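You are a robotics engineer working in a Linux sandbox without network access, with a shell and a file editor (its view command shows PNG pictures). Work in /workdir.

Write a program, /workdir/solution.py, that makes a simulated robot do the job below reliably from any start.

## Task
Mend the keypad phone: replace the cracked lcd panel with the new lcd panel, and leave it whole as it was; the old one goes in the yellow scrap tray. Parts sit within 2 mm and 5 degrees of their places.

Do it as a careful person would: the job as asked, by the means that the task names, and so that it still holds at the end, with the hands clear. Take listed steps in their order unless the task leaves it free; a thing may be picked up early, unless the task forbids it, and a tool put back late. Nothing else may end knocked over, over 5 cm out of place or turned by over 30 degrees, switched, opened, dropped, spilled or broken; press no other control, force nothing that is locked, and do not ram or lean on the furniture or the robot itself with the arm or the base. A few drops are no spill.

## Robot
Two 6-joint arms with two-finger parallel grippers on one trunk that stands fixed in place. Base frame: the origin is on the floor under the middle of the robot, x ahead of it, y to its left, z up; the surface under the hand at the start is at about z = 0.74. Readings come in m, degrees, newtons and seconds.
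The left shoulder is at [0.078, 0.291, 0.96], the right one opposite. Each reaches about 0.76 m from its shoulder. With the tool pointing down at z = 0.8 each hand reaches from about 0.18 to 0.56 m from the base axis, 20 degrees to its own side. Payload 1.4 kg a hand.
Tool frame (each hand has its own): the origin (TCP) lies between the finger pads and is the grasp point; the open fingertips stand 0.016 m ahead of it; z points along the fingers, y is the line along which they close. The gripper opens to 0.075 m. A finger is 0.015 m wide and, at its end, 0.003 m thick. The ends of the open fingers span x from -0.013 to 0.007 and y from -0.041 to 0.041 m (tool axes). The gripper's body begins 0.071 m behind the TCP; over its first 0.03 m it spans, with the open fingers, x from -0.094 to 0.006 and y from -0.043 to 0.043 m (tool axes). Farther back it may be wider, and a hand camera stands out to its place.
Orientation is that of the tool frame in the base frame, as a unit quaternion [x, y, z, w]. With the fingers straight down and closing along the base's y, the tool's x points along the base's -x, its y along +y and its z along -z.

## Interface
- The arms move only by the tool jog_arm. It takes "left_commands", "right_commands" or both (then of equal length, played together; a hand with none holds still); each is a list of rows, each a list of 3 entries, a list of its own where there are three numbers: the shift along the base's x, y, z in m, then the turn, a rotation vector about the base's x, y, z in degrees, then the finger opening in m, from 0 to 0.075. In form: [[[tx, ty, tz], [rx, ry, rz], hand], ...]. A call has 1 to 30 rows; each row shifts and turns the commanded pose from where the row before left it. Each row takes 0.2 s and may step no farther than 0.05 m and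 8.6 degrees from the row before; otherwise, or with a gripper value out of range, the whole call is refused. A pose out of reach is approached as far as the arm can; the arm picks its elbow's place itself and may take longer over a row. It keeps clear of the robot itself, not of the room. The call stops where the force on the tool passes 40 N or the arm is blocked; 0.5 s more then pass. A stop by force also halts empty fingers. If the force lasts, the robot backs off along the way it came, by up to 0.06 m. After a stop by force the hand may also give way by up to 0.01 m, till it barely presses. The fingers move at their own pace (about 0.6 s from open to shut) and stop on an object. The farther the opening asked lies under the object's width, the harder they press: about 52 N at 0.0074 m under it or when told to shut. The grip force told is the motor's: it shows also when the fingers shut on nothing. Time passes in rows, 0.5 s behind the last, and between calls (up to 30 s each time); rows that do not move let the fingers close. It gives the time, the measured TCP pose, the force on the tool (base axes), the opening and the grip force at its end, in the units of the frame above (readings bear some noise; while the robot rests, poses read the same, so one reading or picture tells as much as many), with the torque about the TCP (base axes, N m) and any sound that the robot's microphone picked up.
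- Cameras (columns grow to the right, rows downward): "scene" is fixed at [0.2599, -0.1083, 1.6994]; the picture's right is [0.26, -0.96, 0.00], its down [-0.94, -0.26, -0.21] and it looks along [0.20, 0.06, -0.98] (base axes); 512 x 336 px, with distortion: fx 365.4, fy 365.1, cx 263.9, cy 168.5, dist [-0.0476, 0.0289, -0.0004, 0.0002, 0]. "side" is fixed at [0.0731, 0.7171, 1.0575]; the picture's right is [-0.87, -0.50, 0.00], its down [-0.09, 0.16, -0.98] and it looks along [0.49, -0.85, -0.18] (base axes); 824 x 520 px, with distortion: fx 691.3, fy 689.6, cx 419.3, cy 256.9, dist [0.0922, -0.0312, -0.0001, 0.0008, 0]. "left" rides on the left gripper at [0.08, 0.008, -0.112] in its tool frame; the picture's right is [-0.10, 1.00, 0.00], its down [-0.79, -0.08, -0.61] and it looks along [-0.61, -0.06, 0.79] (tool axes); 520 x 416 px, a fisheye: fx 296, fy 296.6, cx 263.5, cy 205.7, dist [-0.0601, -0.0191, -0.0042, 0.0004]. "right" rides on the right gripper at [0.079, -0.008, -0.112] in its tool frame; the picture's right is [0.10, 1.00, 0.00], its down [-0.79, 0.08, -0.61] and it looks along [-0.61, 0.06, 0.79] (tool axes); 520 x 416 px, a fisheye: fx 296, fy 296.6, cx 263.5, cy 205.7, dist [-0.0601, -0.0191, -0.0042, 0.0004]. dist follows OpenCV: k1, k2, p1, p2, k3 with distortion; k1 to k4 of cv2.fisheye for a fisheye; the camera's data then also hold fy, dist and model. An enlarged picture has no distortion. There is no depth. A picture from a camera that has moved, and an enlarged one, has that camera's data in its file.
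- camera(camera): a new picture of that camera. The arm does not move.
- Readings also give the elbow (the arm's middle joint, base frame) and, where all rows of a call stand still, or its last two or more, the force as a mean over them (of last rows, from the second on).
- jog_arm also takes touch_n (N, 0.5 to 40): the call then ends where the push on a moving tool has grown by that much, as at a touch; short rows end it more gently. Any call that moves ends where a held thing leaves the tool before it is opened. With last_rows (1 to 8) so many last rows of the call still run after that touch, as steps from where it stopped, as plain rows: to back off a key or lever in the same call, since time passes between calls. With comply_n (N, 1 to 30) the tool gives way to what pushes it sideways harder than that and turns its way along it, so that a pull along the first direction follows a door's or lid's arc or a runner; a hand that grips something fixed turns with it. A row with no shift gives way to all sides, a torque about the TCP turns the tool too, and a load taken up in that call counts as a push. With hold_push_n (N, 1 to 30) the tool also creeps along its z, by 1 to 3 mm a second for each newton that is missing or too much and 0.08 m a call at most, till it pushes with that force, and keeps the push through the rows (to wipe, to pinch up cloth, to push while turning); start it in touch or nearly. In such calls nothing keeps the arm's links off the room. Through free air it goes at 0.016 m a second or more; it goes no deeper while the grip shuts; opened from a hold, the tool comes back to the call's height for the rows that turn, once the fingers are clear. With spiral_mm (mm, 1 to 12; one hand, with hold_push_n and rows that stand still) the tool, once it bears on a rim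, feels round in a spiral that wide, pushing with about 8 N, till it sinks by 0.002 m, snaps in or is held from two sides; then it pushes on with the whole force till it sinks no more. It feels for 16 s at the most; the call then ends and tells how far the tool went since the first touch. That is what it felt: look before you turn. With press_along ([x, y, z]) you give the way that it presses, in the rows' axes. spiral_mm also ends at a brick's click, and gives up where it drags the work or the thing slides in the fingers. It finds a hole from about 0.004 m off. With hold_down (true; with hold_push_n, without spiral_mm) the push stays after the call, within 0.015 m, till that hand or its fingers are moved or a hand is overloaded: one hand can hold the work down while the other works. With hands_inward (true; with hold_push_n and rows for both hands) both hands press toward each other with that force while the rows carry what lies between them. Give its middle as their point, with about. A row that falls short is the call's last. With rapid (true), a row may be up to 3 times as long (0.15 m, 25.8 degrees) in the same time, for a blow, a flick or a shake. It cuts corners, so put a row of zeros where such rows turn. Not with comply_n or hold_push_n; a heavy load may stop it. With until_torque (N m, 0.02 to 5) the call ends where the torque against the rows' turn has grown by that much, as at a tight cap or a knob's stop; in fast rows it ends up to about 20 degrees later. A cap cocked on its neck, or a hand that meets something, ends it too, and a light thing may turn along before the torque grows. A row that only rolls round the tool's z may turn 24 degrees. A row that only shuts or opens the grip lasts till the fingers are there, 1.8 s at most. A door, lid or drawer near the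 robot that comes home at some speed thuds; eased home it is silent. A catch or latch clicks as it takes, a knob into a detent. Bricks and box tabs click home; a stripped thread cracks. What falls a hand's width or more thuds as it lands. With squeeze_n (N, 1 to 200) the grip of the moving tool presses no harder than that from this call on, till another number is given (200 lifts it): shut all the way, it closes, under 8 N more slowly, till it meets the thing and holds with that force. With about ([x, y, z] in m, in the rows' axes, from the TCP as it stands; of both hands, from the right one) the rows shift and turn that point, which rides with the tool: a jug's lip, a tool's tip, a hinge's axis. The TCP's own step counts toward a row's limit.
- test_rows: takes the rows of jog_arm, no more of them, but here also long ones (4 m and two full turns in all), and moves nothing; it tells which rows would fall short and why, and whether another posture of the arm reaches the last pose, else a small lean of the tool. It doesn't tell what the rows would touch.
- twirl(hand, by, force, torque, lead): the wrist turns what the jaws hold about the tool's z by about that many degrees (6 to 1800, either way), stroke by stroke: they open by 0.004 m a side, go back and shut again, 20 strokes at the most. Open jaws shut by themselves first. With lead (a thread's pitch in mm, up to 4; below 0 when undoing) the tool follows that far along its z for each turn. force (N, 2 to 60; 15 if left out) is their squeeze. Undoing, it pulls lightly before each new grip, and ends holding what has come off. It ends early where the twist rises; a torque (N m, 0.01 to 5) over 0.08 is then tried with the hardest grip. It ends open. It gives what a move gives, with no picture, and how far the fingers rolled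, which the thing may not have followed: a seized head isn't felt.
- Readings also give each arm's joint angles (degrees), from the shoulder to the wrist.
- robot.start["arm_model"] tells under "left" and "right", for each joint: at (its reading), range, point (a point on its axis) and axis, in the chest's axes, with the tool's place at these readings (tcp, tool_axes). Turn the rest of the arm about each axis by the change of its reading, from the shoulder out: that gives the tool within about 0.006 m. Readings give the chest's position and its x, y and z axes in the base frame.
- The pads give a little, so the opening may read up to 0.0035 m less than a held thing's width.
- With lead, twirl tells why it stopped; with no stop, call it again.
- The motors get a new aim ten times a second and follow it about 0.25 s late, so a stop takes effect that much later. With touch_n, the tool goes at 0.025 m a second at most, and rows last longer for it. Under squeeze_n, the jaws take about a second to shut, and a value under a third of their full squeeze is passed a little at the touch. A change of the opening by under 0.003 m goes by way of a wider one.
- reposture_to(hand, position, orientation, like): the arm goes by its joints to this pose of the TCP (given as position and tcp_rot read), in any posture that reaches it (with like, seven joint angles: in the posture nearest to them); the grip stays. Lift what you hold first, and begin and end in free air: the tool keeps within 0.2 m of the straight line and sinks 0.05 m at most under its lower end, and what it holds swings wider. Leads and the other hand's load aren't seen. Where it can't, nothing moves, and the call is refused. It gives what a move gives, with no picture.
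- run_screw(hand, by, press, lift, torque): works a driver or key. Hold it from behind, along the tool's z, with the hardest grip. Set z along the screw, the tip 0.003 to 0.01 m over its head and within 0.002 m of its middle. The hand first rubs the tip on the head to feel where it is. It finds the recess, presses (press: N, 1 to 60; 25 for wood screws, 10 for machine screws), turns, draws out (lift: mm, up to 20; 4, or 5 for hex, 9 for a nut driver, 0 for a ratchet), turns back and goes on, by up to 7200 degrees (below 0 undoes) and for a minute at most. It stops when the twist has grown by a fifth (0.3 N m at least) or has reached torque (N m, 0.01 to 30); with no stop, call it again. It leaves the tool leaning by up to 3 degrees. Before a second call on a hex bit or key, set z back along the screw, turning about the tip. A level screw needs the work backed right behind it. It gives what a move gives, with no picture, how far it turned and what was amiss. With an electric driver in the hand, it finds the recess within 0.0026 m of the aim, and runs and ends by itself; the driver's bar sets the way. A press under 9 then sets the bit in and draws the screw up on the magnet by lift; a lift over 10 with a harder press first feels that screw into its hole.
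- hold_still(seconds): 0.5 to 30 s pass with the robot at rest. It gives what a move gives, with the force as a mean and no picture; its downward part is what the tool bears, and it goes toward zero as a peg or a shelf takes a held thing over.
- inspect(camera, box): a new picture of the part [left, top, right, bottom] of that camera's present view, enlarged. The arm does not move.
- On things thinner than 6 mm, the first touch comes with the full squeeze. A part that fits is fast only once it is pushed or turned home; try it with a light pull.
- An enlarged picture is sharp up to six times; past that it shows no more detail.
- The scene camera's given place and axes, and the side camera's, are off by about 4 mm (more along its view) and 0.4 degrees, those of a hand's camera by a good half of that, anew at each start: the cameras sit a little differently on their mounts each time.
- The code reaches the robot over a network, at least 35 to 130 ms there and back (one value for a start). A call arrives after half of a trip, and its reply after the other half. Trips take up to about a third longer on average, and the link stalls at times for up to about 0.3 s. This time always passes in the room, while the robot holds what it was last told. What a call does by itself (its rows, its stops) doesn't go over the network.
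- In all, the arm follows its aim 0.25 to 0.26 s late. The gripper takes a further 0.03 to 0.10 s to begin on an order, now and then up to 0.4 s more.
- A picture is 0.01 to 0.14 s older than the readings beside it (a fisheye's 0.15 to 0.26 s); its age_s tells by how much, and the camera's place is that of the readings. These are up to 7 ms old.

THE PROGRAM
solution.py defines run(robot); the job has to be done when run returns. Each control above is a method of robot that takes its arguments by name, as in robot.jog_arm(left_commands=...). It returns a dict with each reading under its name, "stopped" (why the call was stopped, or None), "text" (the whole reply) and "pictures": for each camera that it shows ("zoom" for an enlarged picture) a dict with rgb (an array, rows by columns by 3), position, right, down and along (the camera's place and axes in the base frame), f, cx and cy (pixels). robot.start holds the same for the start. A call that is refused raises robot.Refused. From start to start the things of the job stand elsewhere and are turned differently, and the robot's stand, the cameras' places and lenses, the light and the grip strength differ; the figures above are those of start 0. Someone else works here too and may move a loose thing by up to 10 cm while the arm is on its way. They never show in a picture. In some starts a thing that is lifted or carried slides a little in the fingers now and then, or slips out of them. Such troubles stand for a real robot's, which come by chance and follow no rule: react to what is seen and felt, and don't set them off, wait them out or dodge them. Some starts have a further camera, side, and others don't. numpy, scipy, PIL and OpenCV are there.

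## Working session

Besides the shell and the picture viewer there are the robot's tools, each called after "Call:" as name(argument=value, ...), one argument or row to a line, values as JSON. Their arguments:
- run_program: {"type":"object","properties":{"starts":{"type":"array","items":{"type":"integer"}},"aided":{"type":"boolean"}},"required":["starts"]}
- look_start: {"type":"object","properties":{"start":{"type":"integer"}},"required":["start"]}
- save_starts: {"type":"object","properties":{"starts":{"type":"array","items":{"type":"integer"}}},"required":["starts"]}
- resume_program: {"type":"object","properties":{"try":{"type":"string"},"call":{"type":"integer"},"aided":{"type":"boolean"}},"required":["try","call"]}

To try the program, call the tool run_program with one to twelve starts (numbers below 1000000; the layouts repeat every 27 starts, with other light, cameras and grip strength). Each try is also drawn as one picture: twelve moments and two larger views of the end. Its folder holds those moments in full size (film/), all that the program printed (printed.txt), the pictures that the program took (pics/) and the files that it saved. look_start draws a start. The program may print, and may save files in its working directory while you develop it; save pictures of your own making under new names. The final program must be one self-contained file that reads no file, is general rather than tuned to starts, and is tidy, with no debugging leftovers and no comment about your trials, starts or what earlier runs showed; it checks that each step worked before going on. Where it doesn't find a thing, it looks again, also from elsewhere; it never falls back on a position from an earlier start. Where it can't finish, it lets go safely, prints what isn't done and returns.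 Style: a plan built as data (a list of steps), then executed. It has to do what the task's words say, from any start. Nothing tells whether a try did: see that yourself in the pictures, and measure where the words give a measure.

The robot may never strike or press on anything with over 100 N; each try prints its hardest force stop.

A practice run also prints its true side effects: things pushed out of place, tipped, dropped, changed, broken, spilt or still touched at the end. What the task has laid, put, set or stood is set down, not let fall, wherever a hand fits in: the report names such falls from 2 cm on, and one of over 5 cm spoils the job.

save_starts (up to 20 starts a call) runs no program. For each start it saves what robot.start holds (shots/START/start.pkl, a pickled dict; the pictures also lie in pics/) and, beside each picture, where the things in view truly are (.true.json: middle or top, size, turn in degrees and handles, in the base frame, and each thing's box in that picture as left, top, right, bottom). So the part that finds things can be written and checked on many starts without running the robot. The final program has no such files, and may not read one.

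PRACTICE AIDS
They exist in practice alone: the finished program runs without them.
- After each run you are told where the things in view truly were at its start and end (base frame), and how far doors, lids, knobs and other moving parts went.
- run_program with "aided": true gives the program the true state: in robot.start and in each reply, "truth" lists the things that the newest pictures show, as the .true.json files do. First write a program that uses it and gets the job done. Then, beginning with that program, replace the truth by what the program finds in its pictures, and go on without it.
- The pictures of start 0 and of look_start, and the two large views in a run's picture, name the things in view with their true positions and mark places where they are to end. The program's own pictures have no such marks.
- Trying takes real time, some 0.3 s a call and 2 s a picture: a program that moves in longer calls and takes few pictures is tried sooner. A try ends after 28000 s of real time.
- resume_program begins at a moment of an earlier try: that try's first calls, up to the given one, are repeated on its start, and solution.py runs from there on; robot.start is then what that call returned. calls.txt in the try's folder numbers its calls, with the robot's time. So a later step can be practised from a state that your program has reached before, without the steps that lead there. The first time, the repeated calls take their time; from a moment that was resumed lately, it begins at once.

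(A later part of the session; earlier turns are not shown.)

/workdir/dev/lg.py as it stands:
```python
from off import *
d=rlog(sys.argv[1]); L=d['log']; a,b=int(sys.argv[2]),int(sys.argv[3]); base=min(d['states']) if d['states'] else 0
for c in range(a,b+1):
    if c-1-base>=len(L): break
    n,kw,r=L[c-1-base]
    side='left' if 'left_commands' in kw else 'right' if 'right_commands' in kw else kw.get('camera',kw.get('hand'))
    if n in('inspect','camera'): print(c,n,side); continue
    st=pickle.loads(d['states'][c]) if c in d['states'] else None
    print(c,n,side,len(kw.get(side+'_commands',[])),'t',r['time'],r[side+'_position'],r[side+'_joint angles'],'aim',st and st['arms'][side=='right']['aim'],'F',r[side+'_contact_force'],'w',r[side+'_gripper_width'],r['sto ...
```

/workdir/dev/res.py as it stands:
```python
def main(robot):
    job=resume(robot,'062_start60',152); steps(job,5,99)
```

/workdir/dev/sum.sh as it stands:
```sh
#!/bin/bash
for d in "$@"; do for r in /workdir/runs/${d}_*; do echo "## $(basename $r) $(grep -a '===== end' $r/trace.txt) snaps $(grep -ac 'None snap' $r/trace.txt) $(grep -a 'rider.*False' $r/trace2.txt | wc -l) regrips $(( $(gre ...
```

```bash
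cd /workdir; sed -n 275,470p src/g_job.py
```

```text
    def facing(arm, place, grip):
        """The level pose at place in which that grip leaves the wrist unrolled."""
        return frame(place, turn((0, 0, arm.bearing(place) + 180 - grip[0])))

    @property
    def between_arms(self):
        middle = (self.arms[0].shoulder + self.arms[1].shoulder) * (0.5, 0.5, 0) + (290, 0, BENCH_Z)
        return middle + np.array([(0, 0, 0), (45, -50, 0), (45, 50, 0), (0, -90, 0), (0, 90, 0)])

    def aside(self, part, arm, grip):
        """Where to lay a part down: the big ones side by side next to the holder, the one that comes off last the nearest."""
        holder, heights = self.poses[PHONE], self.heights(part)
        wishes = [self.facing(arm, place, grip) for place in self.between_arms]
        if part not in PANELS:
            inward = (self.arms[0].shoulder - holder[:3, 3]) * (1, 1, 0)
            across = 80 + 72 * (BOARD, HOUSING, COVER).index(part)
            spot = self.free_spot(part, shift(*inward * across / max(abs(inward @ holder[:3, 0]), 300)) @ holder)
            wishes.insert(0, spot @ spin(z=min(0, self.arms[0].bearing(spot[:3, 3]) - self.arms[0].bearing(holder[:3, 3]))))
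        return best_of((self.free_spot(part, wish) for wish in wishes), lambda spot: self.room(arm, spot @ grip_pose(grip), heights), -1)

    def in_tray(self, arm, grip, most=12):
        """Where to lay a panel in the tray; it is tipped, by up to most, where that spares the arm a stretch."""
        tray = self.poses[TRAY]
        toward = carry(inverse(tray), arm.shoulder) * (1, 1, 0)
        place = carry(tray, toward / np.linalg.norm(toward) * (7, 15, 0) + (0, 0, TRAY_FLOOR))
        for lean in range(0, min(most, 54 + grip[1]) + 1, 6):
            axis = turn((0, 0, arm.bearing(place))) @ (0, -lean, 0)
            goal = moved(self.facing(arm, place, grip), np.r_[0, 0, 23 * np.sin(np.radians(lean)), axis])
            if arm.posture(goal @ grip_pose(grip, 30))[1] > 8 - lean / 2:
                break
        return goal

    @staticmethod
    def room(arm, tip, heights):
        """How well the arm manages that pose: the joints' margin up to 2, less if the camera comes near the trunk or something on the bench."""
        camera = carry(tip, arm.mount[:3, 3])
        margin = min(arm.posture(shift(z=20) @ tip)[1], (camera[0] - arm.shoulder[0] - 140) / 4, 2)
        near = (np.linalg.norm(GRID[..., :2] - camera[:2], axis=2) < 50) & (BENCH_Z + heights + 25 > camera[2])
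        return margin - min(0.02 * near.sum(), 6)

    @staticmethod
    def clash(tip, shut, opening, heights):
        """How deep the fingers at that pose would go into things while they close from opening to shut."""
        hull = carry(tip, finger_hull(shut, opening))
        return max(0, (BENCH_Z + heights[cells_of(hull)] - hull[:, 2])[heights[cells_of(hull)] > 0].max(initial=0) - 2)

    def hold(self, part):
        """How to come to a part where it lies now."""
        if part in self.astray:
            return replace(part.loose, spare=7)
        return part.in_phone if self.at_phone(part) else part.loose

    def crowding(self, part, pose, grip, heights, spare):
        return self.clash(pose @ grip_pose(grip), part.width(grip), part.width(grip) + spare + 4, heights)

    def balked(self, part, pose):
        """The hands and grips that have failed on the part lying there."""
        return [(arm, grip) for thing, place, arm, grip in self.balks if thing is part and apart(place, pose) < 6]

    def best_way(self, part, pose, grips, goal_of):
        """(merit, arm, grip) for a move of the part from pose; the merit is below zero where it strains the arm."""
        ways, heights = [], self.heights(part)
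        hold = self.hold(part) if part in self.astray else part.in_phone if apart(pose, self.seat_of(part)) < 15 else part.loose
        for arm, (rank, grip) in itertools.product(self.arms, enumerate(grips)):
            margin = self.room(arm, pose @ grip_pose(grip), heights)
            if margin > -12:
                margin = min(margin, self.room(arm, goal_of(arm, grip) @ grip_pose(grip), heights))
                margin -= 0 if hold is part.in_phone else min(0.8 * self.crowding(part, pose, grip, heights, hold.spare), 8)
            ways.append((margin - 0.05 * rank - 0.7 * self.balked(part, pose).count((arm, grip)), arm, grip))
        return max(ways, key=lambda way: way[0])

    def fetch(self, part, goal_of, for_phone=False):
        """Takes the part with a hand and a grip that reach goal_of(arm, grip), if need be by way of a place between the arms."""
        self.search(part)
        self.draw_nearer(part)
        grips = part.grips if for_phone else part.loose_grips + part.grips
        first_grips = part.grips if self.at_phone(part) else part.loose_grips + part.grips
        merit, arm, grip = self.best_way(part, self.poses[part], [grip for grip in grips if grip in first_grips], goal_of)
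        trace("direct", merit, arm.side, grip)

        def relays():
            for place, azimuth in itertools.product(self.between_arms[:3], (180, 210, 150, 240, 120)):
                stop = self.free_spot(part, frame(place, turn((0, 0, azimuth - part.grips[0][0]))))
                yield stop, self.best_way(part, self.poses[part], first_grips, lambda *_: stop), self.best_way(part, stop, grips, goal_of)

        if merit < -1.5:
            stop, first, second = best_of(relays(), lambda relay: min(relay[1][0], relay[2][0]), 0)
            trace("relay", first[0], second[0], stop[:3, 3], heading(stop), first[1].side, first[2], second[1].side, second[2])
            if min(first[0], second[0]) > merit + 1:
                self.pick(part, *first[1:])
                self.set_down(stop)
                merit, arm, grip = second
        if merit < -12:
            self.misses.append((part, self.poses.pop(part)))
            raise Trouble(f"no hand can take the {part.name} where it has to go")
        self.pick(part, arm, grip)

    # ------------------------------------------------------------ handling

    def come_down(self, part, arm, in_part, hover, within, to_land):
        """Lowers the open fingers to hover over their place at the part, in short steps where something tall is near."""
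        goal, half = self.poses[part] @ in_part, arm.opening / 2 + 16
        tallest = self.heights(part)[under(carry(goal, corners((-20, -half, 0), (16, half, 0))))].max()
        top = np.clip(BENCH_Z + tallest + 10 - goal[2, 3], hover + 12, 40)
        arm.go(shift(z=top) @ goal, pace=10)
        for height in np.arange(top, hover + 12, -8):
            arm.settle(shift(z=height) @ goal, 2 * within)
        arm.settle(arm.over(goal, hover) if to_land else shift(z=hover) @ goal, 2 * within)

    def line_up(self, part, arm, in_part, hover, within):
        """Looks and corrects till the tip is hover over its place at the part."""
        for look in range(8):
            self.see(arm, part)
            goal = arm.over(self.poses[part] @ in_part, hover)
            if (np.abs(arm.off(goal)[0]) < (1.3 + 0.03 * look ** 2) * within).all():
                return
            arm.settle(goal, within)
            trace("  lined", arm.off(goal)[0], "n", self.robot.n)
            if np.abs(arm.off(goal)[0][:3]).max() > 4:
                break
        raise Trouble(f"the fingers do not get beside the {part.name}")

    def land_beside(self, part, arm, in_part, hover, opening):
        """Sets the fingertips down; whether a look shows them beside the part, and the part undisturbed."""
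        before = self.poses[part]
        if opening < arm.opening:
            arm.grip(opening)
            if arm.width > opening + 1:
                return False
        arm.land(hover, 5)
        self.see(arm, part)
        error = arm.off(self.poses[part] @ in_part)[0]
        trace("  landed", error, "turned", gap(self.poses[part], before)[3:], "n", self.robot.n)
        return error[2] < 2.4 and np.abs(gap(self.poses[part], before)[3:5]).max() < 4

    def pick(self, part, arm, grip):
        trace("PICK", part.name, arm.side, grip, "n", self.robot.n)
        hold, width = self.hold(part), part.width(grip)
        spare = hold.snug or hold.spare
        arm.opening = width + hold.spare
        self.travel(arm, shift(z=40) @ self.poses[part] @ grip_pose(grip, hold.height))
        self.see(arm, part, 16 if self.at_phone(part) else 25)
        edges = carry(self.poses[part] @ grip_pose((grip[0], 0, *grip[2:])), [(0, -width / 2, 0), (0, width / 2, 0)])
        hover = 2.4 if hold.snug else 5 if hold is part.in_phone else max(8, part.size[2] + 1)
        if hold is not part.in_phone and edges[:, 2].min() > BENCH_Z + 4:
            hold = replace(hold, height=-0.3, lands=False)
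        in_part, within = grip_pose(grip, hold.height), np.array((2.0, min(1.3, spare / 6), 1.0, 0.8, 1.5, 1.3))
        if self.room(arm, self.poses[part] @ in_part, self.heights(part)) < -14:
            raise Trouble(f"the {part.name} lies badly for that grip")
        self.astray[part] = self.poses[part]
        self.balks.append((part, self.poses[part], arm, grip))
        self.come_down(part, arm, in_part, hover, within, hold.lands)
        for _ in range(3):
            self.line_up(part, arm, in_part, hover * hold.lands, within)
            if not hold.lands or self.land_beside(part, arm, in_part, hover, width + spare):
                held = inverse(arm.tip) @ self.poses[part]
                arm.grip(width - PINCH, squeeze_n=part.squeeze)
                trace("  grip", arm.width, "n", self.robot.n, gap(self.poses[part] @ in_part, arm.tip))
                too_high = arm.off(self.poses[part] @ in_part)[0][2]
                if -2 < arm.width + part.give - width < 1.1 and (hold.lands or -1.2 < too_high < 2.2):
                    break
            arm.ease()
            arm.grip(width + hold.spare)
            arm.rise(hover + 2, 3)
        else:
            raise Trouble(f"the fingers missed the {part.name}")
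        held[1, 3] = 0
        self.load, self.balks = Load(arm, part, grip, held), []
        for each in self.arms:
            each.heard = ""
        del self.poses[part], self.astray[part]
        arm.rise(20)
        self.see_load()

    def let_go(self, spare):
        arm = self.load.arm
        self.poses[self.load.part], self.load = self.load.pose, None
        arm.grip(arm.width + spare)
        arm.rise(30, 6)

    def set_down(self, pose):
        arm, part = self.load.arm, self.load.part
        trace("SET DOWN", part.name, pose[:3, 3], "n", self.robot.n)
        self.travel(arm, arm.over(self.load.tip_for(pose), 22))
        self.see_load()
        goal = self.load.tip_for(pose)
        arm.settle(arm.over(goal, 8), (4, 4, 2.5, 1.5, 1.5, 4))
        if apart(arm.tip, goal) > 25:
            raise Trouble(f"the {arm.side} hand does not get to where the {part.name} is to lie")
        arm.land(arm.tip[2, 3] - goal[2, 3], beyond=20)
        arm.ease()
        self.let_go(10)
        self.poses[part] = on_bench(self.poses[part])

    def misplacement(self, part, pose):
        """How far a part's corners lie beside its seat, and how high each of them lies over it."""
```

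```bash
cd /workdir; cat src/d_arm.py src/z_run.py
```

```text
# ---------------------------------------------------------------- the arms

class Trouble(Exception):
    """A step did not work."""


JOINTS = [0, 1, 3, 4, 5, 6]
SHOULDER, ELBOW, WRIST, ROLL = np.eye(6)[[1, 2, 3, 5]]
STIFFNESS = np.array([1400, 1400, 1400, 175, 175, 175])
LAG = np.array([0.45, 1.5, 0.7, 0.9, 0.8, 0.7])
KICK = np.array([0.9, 2.7, 1.4, 1.5, 1.4, 1.0])
PULSE_GAIN = np.array([0.5, 1.0, 0.8, 0.6, 0.5, 0.5])
PULSE_SCATTER = np.array([0.04, 0.25, 0.3, 0.12, 0.06, 0.06])
COMFORT = np.array([[-140, -60, 33, -70, 30, -116], [165, 110, 146, 81, 150, 116]])
FULL_STRETCH = 22  # the elbow's reading
# The readings are truest with the arm straight ahead. How far they are likely off: six joints (degrees), then a shift (mm).
STRAIGHT_AHEAD = np.array([0, 45, 75, 60, 90, 0])
LIKELY_ERRORS = np.array([0.6, 0.6, 0.9, 4, 1.7, 1.6, 5, 5, 1.5])


class Arm:
    """One arm. Poses are those of the point between the fingertips, corrected by what the camera has shown."""

    def __init__(self, robot, side):
        self.robot, self.side = robot, side
        start = robot.start
        model = start["arm_model"][side]
        chest = frame(np.array(start["chest position"]) * 1000, np.array(start["chest axes"]).T)
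        self.home = np.array(model["at"])[JOINTS]
        self.limits = np.array(model["range"])[JOINTS]
        self.pivots = carry(chest, np.array(model["point"])[JOINTS] * 1000)
        axes = np.array(model["axis"])[JOINTS] @ chest[:3, :3].T
        self.axes = axes / np.linalg.norm(axes, axis=1)[:, None]
        self.shoulder = self.pivots[0]
        self.home_tip = chest @ frame(np.array(model["tcp"]) * 1000, squared(np.array(model["tool_axes"]).T)) @ TCP_TO_TIP
        self.lens = Picture(start["pictures"][side])
        self.mount = inverse(self.home_tip) @ self.lens.pose
        self.assume(np.zeros(9))
        self.lag, self.kick, self.bias = LAG.copy(), KICK.copy(), np.zeros(6)
        self.heard, self.stopped = "", False
        self.read(start)
        self.aim, self.commanded = self.joints, self.tcp(self.joints)
        self.opening = self.width

    def forward(self, joints):
        """The tip's pose and its change with each joint."""
        pose, pivots, axes = np.eye(4), [], []
        for pivot, axis, angle in zip(self.pivots, self.axes, joints - self.home):
            pivots.append(carry(pose, pivot))
            axes.append(pose[:3, :3] @ axis)
            rotation = turn(axis * angle)
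            pose = pose @ frame(pivot - rotation @ pivot, rotation)
        pose = pose @ self.home_tip
        return pose, np.vstack([np.radians(np.cross(axes, pose[:3, 3] - np.array(pivots))).T, np.array(axes).T])

    def assume(self, errors):
        self.errors = errors
        self.drift = shift(*errors[6:] + (self.forward(STRAIGHT_AHEAD)[0] - self.forward(STRAIGHT_AHEAD + errors[:6])[0])[:3, 3])

    def actual(self, joints):
        """As forward, with the readings' errors allowed for."""
        pose, slopes = self.forward(joints + self.errors[:6])
        return self.drift @ pose, slopes

    def solve(self, goal, joints):
        """The joint readings near the given ones that bring the tip to goal, and by how many mm they miss it."""
        weights = np.array([1, 1, 1, 5, 5, 5])
        for _ in range(20):
            pose, slopes = self.actual(joints)
            error = gap(goal, pose) * weights
            if np.abs(error).max() < 0.02:
                break
            slopes = slopes * weights[:, None]
            step = np.linalg.solve(slopes.T @ slopes + 0.02 * np.eye(6), slopes.T @ error)
            if step[2] < (left := FULL_STRETCH - joints[2]):  # the other joints do what they can
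                step = ELBOW * left + np.linalg.solve(slopes.T @ slopes + np.diag(0.02 + 1e6 * ELBOW), slopes.T @ (error - slopes[:, 2] * left))
            joints = joints + step * min(1, 25 / np.abs(step).max())
        return joints, np.linalg.norm(error)

    def bearing(self, place):
        return np.degrees(np.arctan2(place[1] - self.shoulder[1], place[0] - self.shoulder[0]))

    def posture(self, goal):
        """The joint readings for a pose, and how many degrees they stay inside the range where the arm works well."""
        swing = self.bearing(goal[:3, 3]) - self.bearing(self.home_tip[:3, 3])
        twist = heading(goal) - heading(self.home_tip) - swing
        roll = (self.home[5] + twist * np.sign(self.axes[5, 2]) + 180) % 360 - 180
        joints, miss = self.solve(goal, np.array([self.home[0] + swing * np.sign(self.axes[0, 2]), 45, 75, 65, 90, roll]))
        return joints, min((joints - COMFORT[0]).min(), (COMFORT[1] - joints).min()) - 10 * miss

    def raised(self, pose, z):
        """The pose at height z or over, drawn toward the shoulder where the arm would be stretched."""
        pose = shift(z=max(0, z - pose[2, 3])) @ pose
        inward = shift(*turn((0, 0, self.bearing(pose[:3, 3]))) @ (-6, 0, 0))
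        for _ in range(20):
            if self.posture(pose)[0][2] > 28:
                break
            pose = inward @ pose
        return pose

    def read(self, reply):
        side = self.side
        coarse = np.array(reply[side + "_joint angles"])[JOINTS]
        tip = frame(np.array(reply[side + "_position"]) * 1000,
                    Rotation.from_quat(reply[side + "_tcp_rot"]).as_matrix()) @ TCP_TO_TIP
        pose, slopes = self.forward(coarse)
        weights = np.array([10, 10, 10, 17, 17, 17])
        system = np.vstack([slopes * weights[:, None], 35 * np.eye(6)])
        self.joints = coarse + np.linalg.lstsq(system, np.r_[gap(tip, pose) * weights, np.zeros(6)], rcond=None)[0]
        self.width = reply[side + "_gripper_width"] * 1000
        self.heard += reply.get("heard", "")
        self.reply, self.moved = reply, True

    @property
    def tip(self):
        return self.actual(self.joints)[0]

    def is_really_at(self, tip):
        """Takes the likeliest errors that explain where the tip is."""
        for _ in range(3):
            pose, slopes = self.actual(self.joints)
            slopes[:3] -= self.forward(STRAIGHT_AHEAD + self.errors[:6])[1][:3]
            slopes = np.c_[slopes, np.eye(6, 3)]
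            self.assume(LIKELY_ERRORS * (np.linalg.pinv(slopes * LIKELY_ERRORS) @ (gap(tip, pose) + slopes @ self.errors)))

    def look(self, points=None, margin=12):
        """A picture from the hand's camera, enlarged round the points."""
        self.lens.pose = self.tip @ self.mount
        time.sleep(0.25 * self.moved)
        self.moved = False
        if points is None:
            return Picture(self.robot.camera(camera=self.side)["pictures"][self.side], self.lens.pose)
        reply = self.robot.inspect(camera=self.side, box=self.lens.box_round(points, margin, 190))
        return Picture(reply["pictures"]["zoom"], self.lens.pose)

    def blocks(self):
        return hand_blocks(self.tip, self.width)

    def tcp(self, joints):
        return self.forward(joints)[0] @ inverse(TCP_TO_TIP)

    def play(self, aims, **options):
        """Sends joint aims as rows, one each. The robot takes rows to 0.1 mm and 0.01 degrees; the next row makes up the rest."""
        aims = np.clip(aims, self.limits[:, 0] + 0.3, self.limits[:, 1] - 0.3)
        for first in range(0, len(aims), 30):
            rows, pose = [], self.commanded
            for aim in aims[first:first + 30]:
                step = gap(self.tcp(aim), pose)
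                step = np.r_[step[:3].round(1), step[3:].round(2)]
                rows.append([(step[:3] / 1000).tolist(), step[3:].tolist(), float(np.clip(self.opening, 0, 75)) / 1000])
                pose = moved(pose, step)
            self.read(self.robot.jog_arm(**{self.side + "_commands": rows}, rapid=True, **options))
            self.aim, self.commanded = aim, pose
            if stopped := self.reply["stopped"] or next((text for name, text in self.reply.items() if "out of reach" in name), None):
                self.stopped = True
                raise Trouble(f"the {self.side} arm was stopped: {stopped}")

    @property
    def rest(self):
        """The aims at which the joints stay where they are."""
        return self.joints + self.bias

    def burden(self, joints):
        """The joints' friction as a share of the usual; the shoulder's grows as the arm reaches out."""
        return 1 - SHOULDER * (self.forward(joints)[1][2, 1] + 7) / 10

    @property
    def sinking(self):
        """How far the aims must lie ahead of rest for the shoulder to begin to lower the hand."""
        return SHOULDER * self.lag * self.burden(self.joints)

    def grip(self, opening, **options):
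        """Moves the fingers till they reach that opening or stop on something."""
        self.opening = opening
        before = np.inf
        for _ in range(5):
            self.play([self.aim], **options)
            if abs(self.width - opening) < 0.9 or abs(self.width - before) < 0.3:
                return
            before = self.width

    def way(self, start, begin, goal, pace):
        """The poses and joint readings on a swing from start (at the readings begin) to goal, with an even change of height."""
        end, span = self.posture(goal)[0], goal[:3, 3] - start[:3, 3]
        count = int(max(np.linalg.norm(span) / pace, np.abs(end - begin).max() / 9)) + 1
        for part in np.arange(1, count + 1) / count:
            guess = begin + part * (end - begin)
            pose = self.actual(guess)[0]
            pose[2, 3] = start[2, 3] + part * span[2]
            yield pose, self.solve(pose, guess)[0]

    def go(self, *goals, pace=25.0):
        """Swings through the goals; the joints' friction is allowed for on the way."""
        path = [self.joints]
        for start, goal in zip((self.tip, *goals), goals):
            path += [joints for _, joints in self.way(start, path[-1], goal, pace)]
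        slack, slacks = np.zeros(6), []
        for step in np.diff(path, axis=0):
            slack = np.clip(slack + 4 * step / self.lag, -1, 1)
            slacks.append(slack)
        aims = np.array(path) + self.bias + self.lag * [slacks[0], *slacks] * [self.burden(joints) for joints in path]
        self.play([*aims, aims[-1], path[-1] + self.bias])
        ahead = np.clip(path[-1] - self.joints, -1, 1) * (np.abs(slack) == 1)
        trace2("   go", path[-1] - self.joints, slack, self.bias, self.lag)
        self.bias = np.clip(self.bias + 0.2 * ahead, -LAG, LAG)
        self.lag = np.clip(self.lag + 0.2 * slack * ahead, 0.3 * LAG, 2 * LAG)

    def rise(self, height, pace=4.0):
        goal = self.raised(self.tip, self.tip[2, 3] + height)
        for _ in range(3):
            self.go(goal, pace=pace)
            if self.tip[2, 3] > goal[2, 3] - 0.35 * height:
                return

    def strain(self, force):
        """How far the joints' aims must lie ahead of them for the tip to push with that force (N)."""
        return np.degrees(self.forward(self.joints)[1][:3].T @ np.array(force, float)) / STIFFNESS

    def lowering(self, joints):
        """The shoulder's turn that lowers the tip by a millimetre."""
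        return SHOULDER / -self.forward(joints)[1][2, 1]

    def over(self, goal, height):
        """The pose from which the shoulder alone lowers the tip by height onto goal."""
        joints = self.solve(goal, self.joints)[0]
        return self.actual(joints - height * self.lowering(joints))[0]

    def land(self, drop, force=3.0, beyond=8):
        """Lowers the hand by the shoulder alone till it bears on something about drop mm below."""
        rest, per_mm = self.rest, self.lowering(self.joints)
        push = SHOULDER * self.strain((0, 0, -force))
        begin = sinking = self.sinking
        for depth in drop + np.arange(0, beyond + 1, 4):
            end = sinking + push + depth * per_mm
            self.play([*(rest + np.linspace(begin, end, int((end - begin)[1] / 0.35) + 2)), rest + end])
            trace("   land", drop, depth, "z", self.tip[2, 3], "ahead", self.aim - self.rest, "lag", sinking[1], "push", push[1], "F", self.reply[self.side + "_contact_force"])
            if (self.aim - self.rest - sinking - push / 2)[1] > 0:
                return
            begin = end
        raise Trouble(f"the {self.side} hand found nothing to bear on")

    def bear(self, pushes):
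        """With the hand in touch, plays rows of (force along x, y, z in N, roll in degrees), and eases off."""
        rest = self.rest + self.sinking
        self.play([*(rest + self.strain(push[:3]) + ROLL * push[3] for push in pushes), rest, rest - self.sinking / 2])

    def ease(self):
        self.bear(())

    def regain(self):
        """After a stop, makes the commanded pose known again."""
        self.aim, self.commanded, self.stopped = self.joints, self.tcp(self.joints), False
        aim = self.rest - self.sinking / 2
        tcp = self.tcp(aim)
        try:
            self.read(self.robot.reposture_to(hand=self.side, position=(tcp[:3, 3] / 1000).tolist(), like=self.reply[self.side + "_joint angles"],
                                              orientation=Rotation.from_matrix(tcp[:3, :3]).as_quat().tolist()))
            self.aim, self.commanded = aim, tcp
        except self.robot.Refused as refusal:
            print(refusal)

    def pulse(self, steps):
        """Moves stuck joints by small steps with a short push past their friction."""
        before, rest, signs = self.joints, self.rest, np.sign(steps)
        self.play([rest + signs * self.kick * self.burden(before) + steps / PULSE_GAIN, rest + steps])
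        done = self.joints - before
        stuck = signs * done < 0.3 * np.abs(steps)
        short = (np.clip(0.5 * signs * (steps - done) / PULSE_GAIN, -0.4, 0.3) + 0.04 * KICK * stuck) * np.abs(signs)
        self.kick = np.clip(self.kick + 0.65 * short, 0.4 * KICK, 2 * KICK)
        crept = np.clip(0.3 * done, -0.2, 0.2) * (signs == 0) * (np.abs(done) > 0.15)
        self.bias = np.clip(self.bias + 0.35 * signs * short - crept, -LAG, LAG)
        trace2("     done", done, self.kick, self.bias)

    def off(self, goal, point=(0, 0, 0)):
        """By how much a point that rides with the tip misses its goal, and its change with each joint, in the goal's axes."""
        pose, slopes = self.actual(self.joints)
        slopes[:3] += np.radians(np.cross(slopes[3:].T, pose[:3, :3] @ point)).T
        axes = np.kron(np.eye(2), goal[:3, :3].T)
        return axes @ gap(goal @ shift(*point), pose @ shift(*point)), axes @ slopes

    def settle(self, goal, within, point=(0, 0, 0), tries=10):
        """Pulses as few joints as will do till the tip is at goal, within those bounds, or something is heard."""
        kick, bias, heard = self.kick, self.bias, self.heard
        for _ in range(tries):
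            error, slopes = self.off(goal, point)
            error, slopes = error / within, slopes / np.array(within)[:, None]
            if np.abs(error).max() < 1 or self.heard != heard:
                return
            effect = (slopes ** 2).sum(0)
            plans = []
            for chosen, damping in itertools.product(np.array(list(itertools.product((False, True), repeat=6)))[1:], (1e-2, 2e-3, 3e-4)):
                used, steps = slopes[:, chosen], np.zeros(6)
                steps[chosen] = np.linalg.solve(used.T @ used + np.diag(damping * effect[chosen]), used.T @ error)
                rest = error - slopes @ steps
                scatter = effect @ (PULSE_SCATTER ** 2 * chosen + (0.2 * steps) ** 2)
                plans.append((max(np.abs(rest).max(), 0.8), rest @ rest + 0.3 * scatter, tuple(steps)))
            steps = np.array(min(plans)[2])
            trace2("   pulse", error * within, steps)
            self.pulse(steps * min(1, 1.2 / np.abs(steps).max()))
        if (self.kick > 1.8 * KICK).any():  # something is in the way, so the pulses told nothing about friction
            self.kick, self.bias = (kick + KICK) / 2, bias / 2

    def find_fingers(self):
        """Corrects the camera's place on the hand from the outline of the fingers."""
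        fingers, tip = finger_shape(self.width), self.tip
        picture = self.look(carry(tip, fingers.outline.points), 18)
        fit = locate(picture, fingers, about(tip, lifts=(0, -3, 3)), 8, doubt=(10, 10, 10, 0.1, 0.1, 0.1), keep=6, enough=0.9)
        snap("fingers_" + self.side, picture, tip=tip, width=self.width, fit=fit.pose)
        trace("fingers", self.side, fit.share, gap(inverse(tip) @ fit.pose, np.eye(4)))
        if fit.share > 0.7:
            self.mount = inverse(fit.pose) @ picture.pose
        return fit.share > 0.7




def run(robot):
    job = Job(robot)
    for number, step in enumerate(PLAN):
        if not carry_out(job, *step):
            job.withdraw()
            print("Not done:", "; ".join(title for title, *_ in PLAN[number:]))
            break
    else:
        print("The new panel is in, the phone is shut and the cracked panel lies in the scrap tray.")
    for name, in_place in job.in_place.items():
        if not in_place:
            print(f"Not done: the {name} was not seen in its place.")
```

```bash
cd /workdir; ls runs | tail -30; cd dev; python3 lg.py 070_start87 322 345; cat st.sh; cat r.sh
```

```text
063_start52
064_start60
065_start60
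066_start60
067_start60
068_start64
068_start65
068_start66
068_start67
068_start68
068_start69
068_start70
068_start71
068_start72
068_start73
068_start74
068_start75
069_start72
070_start76
070_start77
070_start78
070_start79
070_start80
070_start81
070_start82
070_start83
070_start84
070_start85
070_start86
070_start87
322 jog_arm left 16 t 455.5 [0.5295, 0.1405, 0.7827] [14.5, 58.0, 0.0, 63.2, 58.9, 91.9, 104.0] aim [ 14.36  58.17  63.12  59.04  91.83 103.90] F [-6.7, 1.6, -0.7] w 0.0471  [('heard', 'snap')]
323 jog_arm left 1 t 456.9 [0.5303, 0.14, 0.783] [14.5, 57.9, 0.0, 63.2, 58.8, 91.9, 104.0] aim [ 14.36  58.17  63.12  59.04  91.83 103.90] F [1.7, -0.6, 0.6] w 0.0613  []
324 jog_arm left 9 t 459.4 [0.5284, 0.1413, 0.8117] [14.4, 55.6, 0.0, 61.1, 63.6, 91.9, 104.0] aim [ 14.42  55.25  60.15  64.01  91.80 103.92] F [2.7, -1.4, -0.9] w 0.0613  []
325 inspect left
326 jog_arm left 16 t 463.9 [0.301, 0.2189, 0.7988] [9.7, 10.7, 0.0, 138.4, 31.4, 91.5, 99.3] aim [  9.87  11.02 138.11  30.11  91.40  99.62] F [-0.7, 0.1, -0.7] w 0.0613  []
327 inspect left
328 jog_arm left 6 t 466.1 [0.3045, 0.2182, 0.7754] [9.9, 15.4, 0.0, 140.0, 24.4, 91.6, 99.7] aim [  9.79  15.23 139.59  24.49  91.54  99.82] F [0.5, 0.7, -0.6] w 0.0613  []
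329 jog_arm left 2 t 467.1 [0.3069, 0.218, 0.7709] [9.9, 16.5, 0.0, 140.0, 23.0, 91.7, 99.7] aim [  9.97  16.05 139.60  23.26  91.74  99.84] F [-0.2, 0.8, -0.5] w 0.0613  []
330 jog_arm left 2 t 468.1 [0.3074, 0.2168, 0.7658] [10.3, 17.8, 0.0, 140.0, 21.8, 92.1, 100.0] aim [ 10.07  17.09 139.59  21.91  91.90  99.95] F [-0.2, -0.2, -0.8] w 0.0613  []
331 jog_arm left 2 t 469.1 [0.3115, 0.2167, 0.7624] [10.3, 18.6, 0.0, 140.0, 20.2, 92.2, 100.2] aim [ 10.17  17.94 139.59  20.72  92.06 100.07] F [0.0, -0.1, 0.0] w 0.0613  []
332 inspect left
333 jog_arm left 10 t 472.1 [0.3051, 0.217, 0.7554] [10.3, 20.8, 0.0, 139.1, 21.5, 91.9, 100.2] aim [ 10.20  22.11 139.60  20.43  92.09 100.15] F [-1.3, 2.2, 7.5] w 0.061  []
334 inspect left
335 inspect left
336 jog_arm left 1 t 476.4 [0.3015, 0.2175, 0.7565] [10.2, 20.6, 0.0, 139.1, 22.5, 91.7, 100.1] aim [ 10.20  22.11 139.60  20.43  92.09 100.15] F [-0.7, 1.0, 3.2] w 0.069  []
337 jog_arm left 10 t 479.0 [0.3053, 0.217, 0.8083] [10.1, 10.7, 0.0, 135.3, 35.7, 91.6, 100.0] aim [ 10.09  10.54 135.62  35.51  91.58 100.05] F [1.7, 0.1, -1.2] w 0.0691  []
338 jog_arm left 17 t 483.0 [0.1878, 0.4654, 0.9583] [-51.2, -4.8, 0.0, 114.0, 69.9, 91.2, -0.8] aim [-50.86  -4.68 113.77  69.60  91.12  -1.10] F [1.0, 1.0, -0.2] w 0.0691  []
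339 inspect scene
340 inspect scene
341 inspect scene
342 inspect scene
343 inspect scene
344 inspect scene
345 jog_arm left 18 t 489.4 [0.4568, 0.132, 0.8858] [23.3, 27.7, 0.0, 91.6, 39.6, 90.9, 0.0] aim [22.86 28.19 90.04 40.48 91.20 -0.16] F [-2.9, 0.7, -1.6] w 0.0691  []
#!/bin/bash
cd /workdir; dev/sum.sh $1; for d in runs/$1_*; do echo "$(basename $d) $(awk '/^FIT/{p=$2; n[p]=0; o[++k]=p} /^=====/{p=""} /^   land 3 3/{if(p)n[p]++} /^  lined/{if(p)l[p]++} END{for(i=1;i<=k;i++) printf "%s:%d(%d) ", o[i], n[o[i]], l[o[i]]}' $d/trace.txt) $(grep -ao 'None \(snap\|pop\|thud\)[a-z ,]*' $d/trace.txt | tr '\n' ';' | sed 's/None //g')"; done
#!/bin/bash
# r.sh run call first [last] : build a resuming solution
cat > /workdir/dev/res.py <<X
def main(robot):
    job=resume(robot,'$1',$2); steps(job,$3,${4:-99})
X
/workdir/mk.sh dev/ehead.py dev/res.py
```

```bash
cd /workdir; grep -an "PICK cover" runs/070_start87/trace.txt; awk '/PICK cover/{c++} c>=2' runs/070_start87/trace.txt | cut -c1-260 | head -70; ls runs/070_start87 runs/070_start87/film; cat dev/sn.py
```

```text
13:PICK cover left (270, 0) n 15
230:PICK cover left (270, 0) n 325
PICK cover left (270, 0) n 325
  see cover 0.92 99 moved [-0.23  0.85 -0.39  0.15  0.07  0.27] at [304.78 215.83 738.94] tilt 0.86 seat 
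  see cover 0.9 88 moved [-0.18 -1.14  0.33 -0.31 -0.10 -0.34] at [304.60 214.69 739.27] tilt 0.62 seat 
   land 8 8 z 739.48 ahead [ 0.01  1.68  0.89 -1.31  0.30 -0.01] lag 1.15 push 0.87 F [-1.3, 2.2, 7.5]
  poor 0.3 [307.20 212.53 740.65]
  wide 0.37 39 [306.34 214.53 736.70]
  see cover 0.37 39 moved [  1.74  -0.16  -2.57   1.51 -13.91  -0.95] at [306.34 214.53 736.70] tilt 13.45 seat 
TROUBLE snap the cover on the cover is not where it was n 335
search cover 0.51 [ 214.00 -236.00  740.00] 7.5
  outline 0.0 [ 214.00 -236.00  740.00] 7.5 0.0
search cover 0.47 [276.00 222.00 740.00] -165.0
  outline 0.29 [291.04 212.90 745.60] -177.03 21.56
search cover 0.43 [224.00 164.00 740.00] 15.0
  outline 0.0 [224.00 164.00 740.00] 15.0 0.0
search cover 0.43 [224.00 166.00 740.00] 15.0
  outline 0.0 [224.00 166.00 740.00] 15.0 0.0
search cover 0.43 [224.00 168.00 740.00] 15.0
  outline 0.0 [224.00 168.00 740.00] 15.0 0.0
search cover 0.54 [588.00 -58.00 740.00] 52.5
  outline 0.25 [602.58 -49.61 740.15] 45.18 0.33
search cover 0.54 [668.00 138.00 740.00] 75.0
  outline 0.0 [668.00 138.00 740.00] 75.0 0.0
search cover 0.52 [346.00 100.00 740.00] 135.0
  outline 0.03 [358.05  75.98 741.87] 110.33 2.92
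search cover 0.43 [202.00 224.00 740.00] 15.0
  outline 0.0 [202.00 224.00 740.00] 15.0 0.0
search cover 0.43 [202.00 226.00 740.00] 15.0
  outline 0.0 [202.00 226.00 740.00] 15.0 0.0
search cover 0.43 [202.00 228.00 740.00] 15.0
  outline 0.0 [202.00 228.00 740.00] 15.0 0.0
search cover 0.54 [ 398.00 -148.00  740.00] 37.5
  outline 0.0 [ 398.00 -148.00  740.00] 37.5 0.0
search cover 0.52 [290.00 134.00 740.00] 135.0
  outline 0.14 [286.34 132.10 739.41] 165.07 1.31
search cover 0.52 [286.00 130.00 740.00] 135.0
  outline 0.11 [283.55 122.09 739.60] 165.13 1.17
search cover 0.5 [292.00 206.00 740.00] -15.0
  outline 0.42 [280.97 212.41 735.53] -3.21 7.11
search cover 0.49 [246.00 246.00 740.00] 90.0
  outline 0.39 [235.30 254.49 765.67] 83.58 18.51
search cover 0.43 [204.00 254.00 740.00] 157.5
  outline 0.06 [227.70 234.11 741.11] 152.19 2.28
search cover 0.69 [292.00 206.00 740.00] -15.0
  outline 0.44 [282.98 211.92 730.61] -2.69 8.95
search cover 0.54 [480.00 116.00 740.00] 67.5
  outline 0.0 [480.00 116.00 740.00] 67.5 0.0
search cover 0.52 [246.00 332.00 740.00] 172.5
  outline 0.06 [272.48 314.69 741.24] 149.1 2.69
search cover 0.43 [218.00 160.00 740.00] 15.0
  outline 0.0 [218.00 160.00 740.00] 15.0 0.0
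search cover 0.43 [218.00 162.00 740.00] 15.0
  outline 0.0 [218.00 162.00 740.00] 15.0 0.0
search cover 0.43 [218.00 164.00 740.00] 15.0
  outline 0.0 [218.00 164.00 740.00] 15.0 0.0
search cover 0.52 [686.00 174.00 740.00] 45.0
  outline 0.19 [698.96 200.28 744.52] 54.68 7.44
search cover 0.52 [394.00 202.00 740.00] -30.0
  outline 0.08 [408.71 217.26 739.99] -53.64 0.15
search cover 0.52 [446.00 -42.00 740.00] 45.0
  outline 0.49 [454.22 -25.79 752.60] 47.03 31.92
search cover 0.43 [206.00 172.00 740.00] 15.0
  outline 0.0 [206.00 172.00 740.00] 15.0 0.0
search cover 0.43 [206.00 174.00 740.00] 15.0
  outline 0.0 [206.00 174.00 740.00] 15.0 0.0
search cover 0.43 [206.00 176.00 740.00] 15.0
  outline 0.0 [206.00 176.00 740.00] 15.0 0.0
search cover 0.53 [ 664.00 -122.00  740.00] 105.0
  outline 0.0 [ 664.00 -122.00  740.00] 105.0 0.0
search cover 0.52 [ 342.00 -100.00  740.00] 45.0
  outline 0.01 [338.86 -85.99 740.07] 64.97 0.01
runs/070_start87:
calls.txt
film
film.png
log.pkl
pics
printed.txt
solution.py
trace.txt
trace2.txt

runs/070_start87/film:
00_0s.png
01_32s.png
02_58s.png
03_83s.png
04_111s.png
05_141s.png
06_176s.png
07_228s.png
08_299s.png
09_369s.png
10_456s.png
11_554s.png
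# usage: sn.py run key [key...] : draws the fits of the snaps whose names start with the keys
from off import *
def shown(p,k,sc=1.0):
    im=None; bl=hand_blocks(p.tip,p.width) if hasattr(p,'tip') else []
    if hasattr(p,'fit'):
        sh=THINGS[p.part].shape if hasattr(p,'part') else (finger_shape(p.width) if 'fing' in k else HOLDER)
        im=draw(p,carry(p.fit,sh.seen(p,p.fit,[] if 'fing' in k else bl)[0]),(255,0,255),sc)
    else: im=draw(p,np.zeros((0,3)),sc=sc)
    cv2.putText(im,k,(3,14),0,.5,(0,255,255),1); return im
if __name__=='__main__':
    S=rsn(sys.argv[1]); keys=sys.argv[2:]
    if not keys: print(list(S))
    else:
        ks=[k for q in keys for k in S if k.startswith(q) or q==k[3:]]
        out([shown(S[k],k,1.0 if len(ks)>4 else 1.5) for k in ks],3 if len(ks)>4 else 2)
```

```bash
cd /workdir/dev; python3 sn.py 070_start87 | tr ',' '\n' | grep -n "3[23][0-9]" | head -20; python3 sn.py 070_start87 327 332 334 335
```

```text
102: '320phone'
103: '325phone'
104: '325see'
105: '327see'
106: '332see'
107: '335wide'
108: '335see'
```

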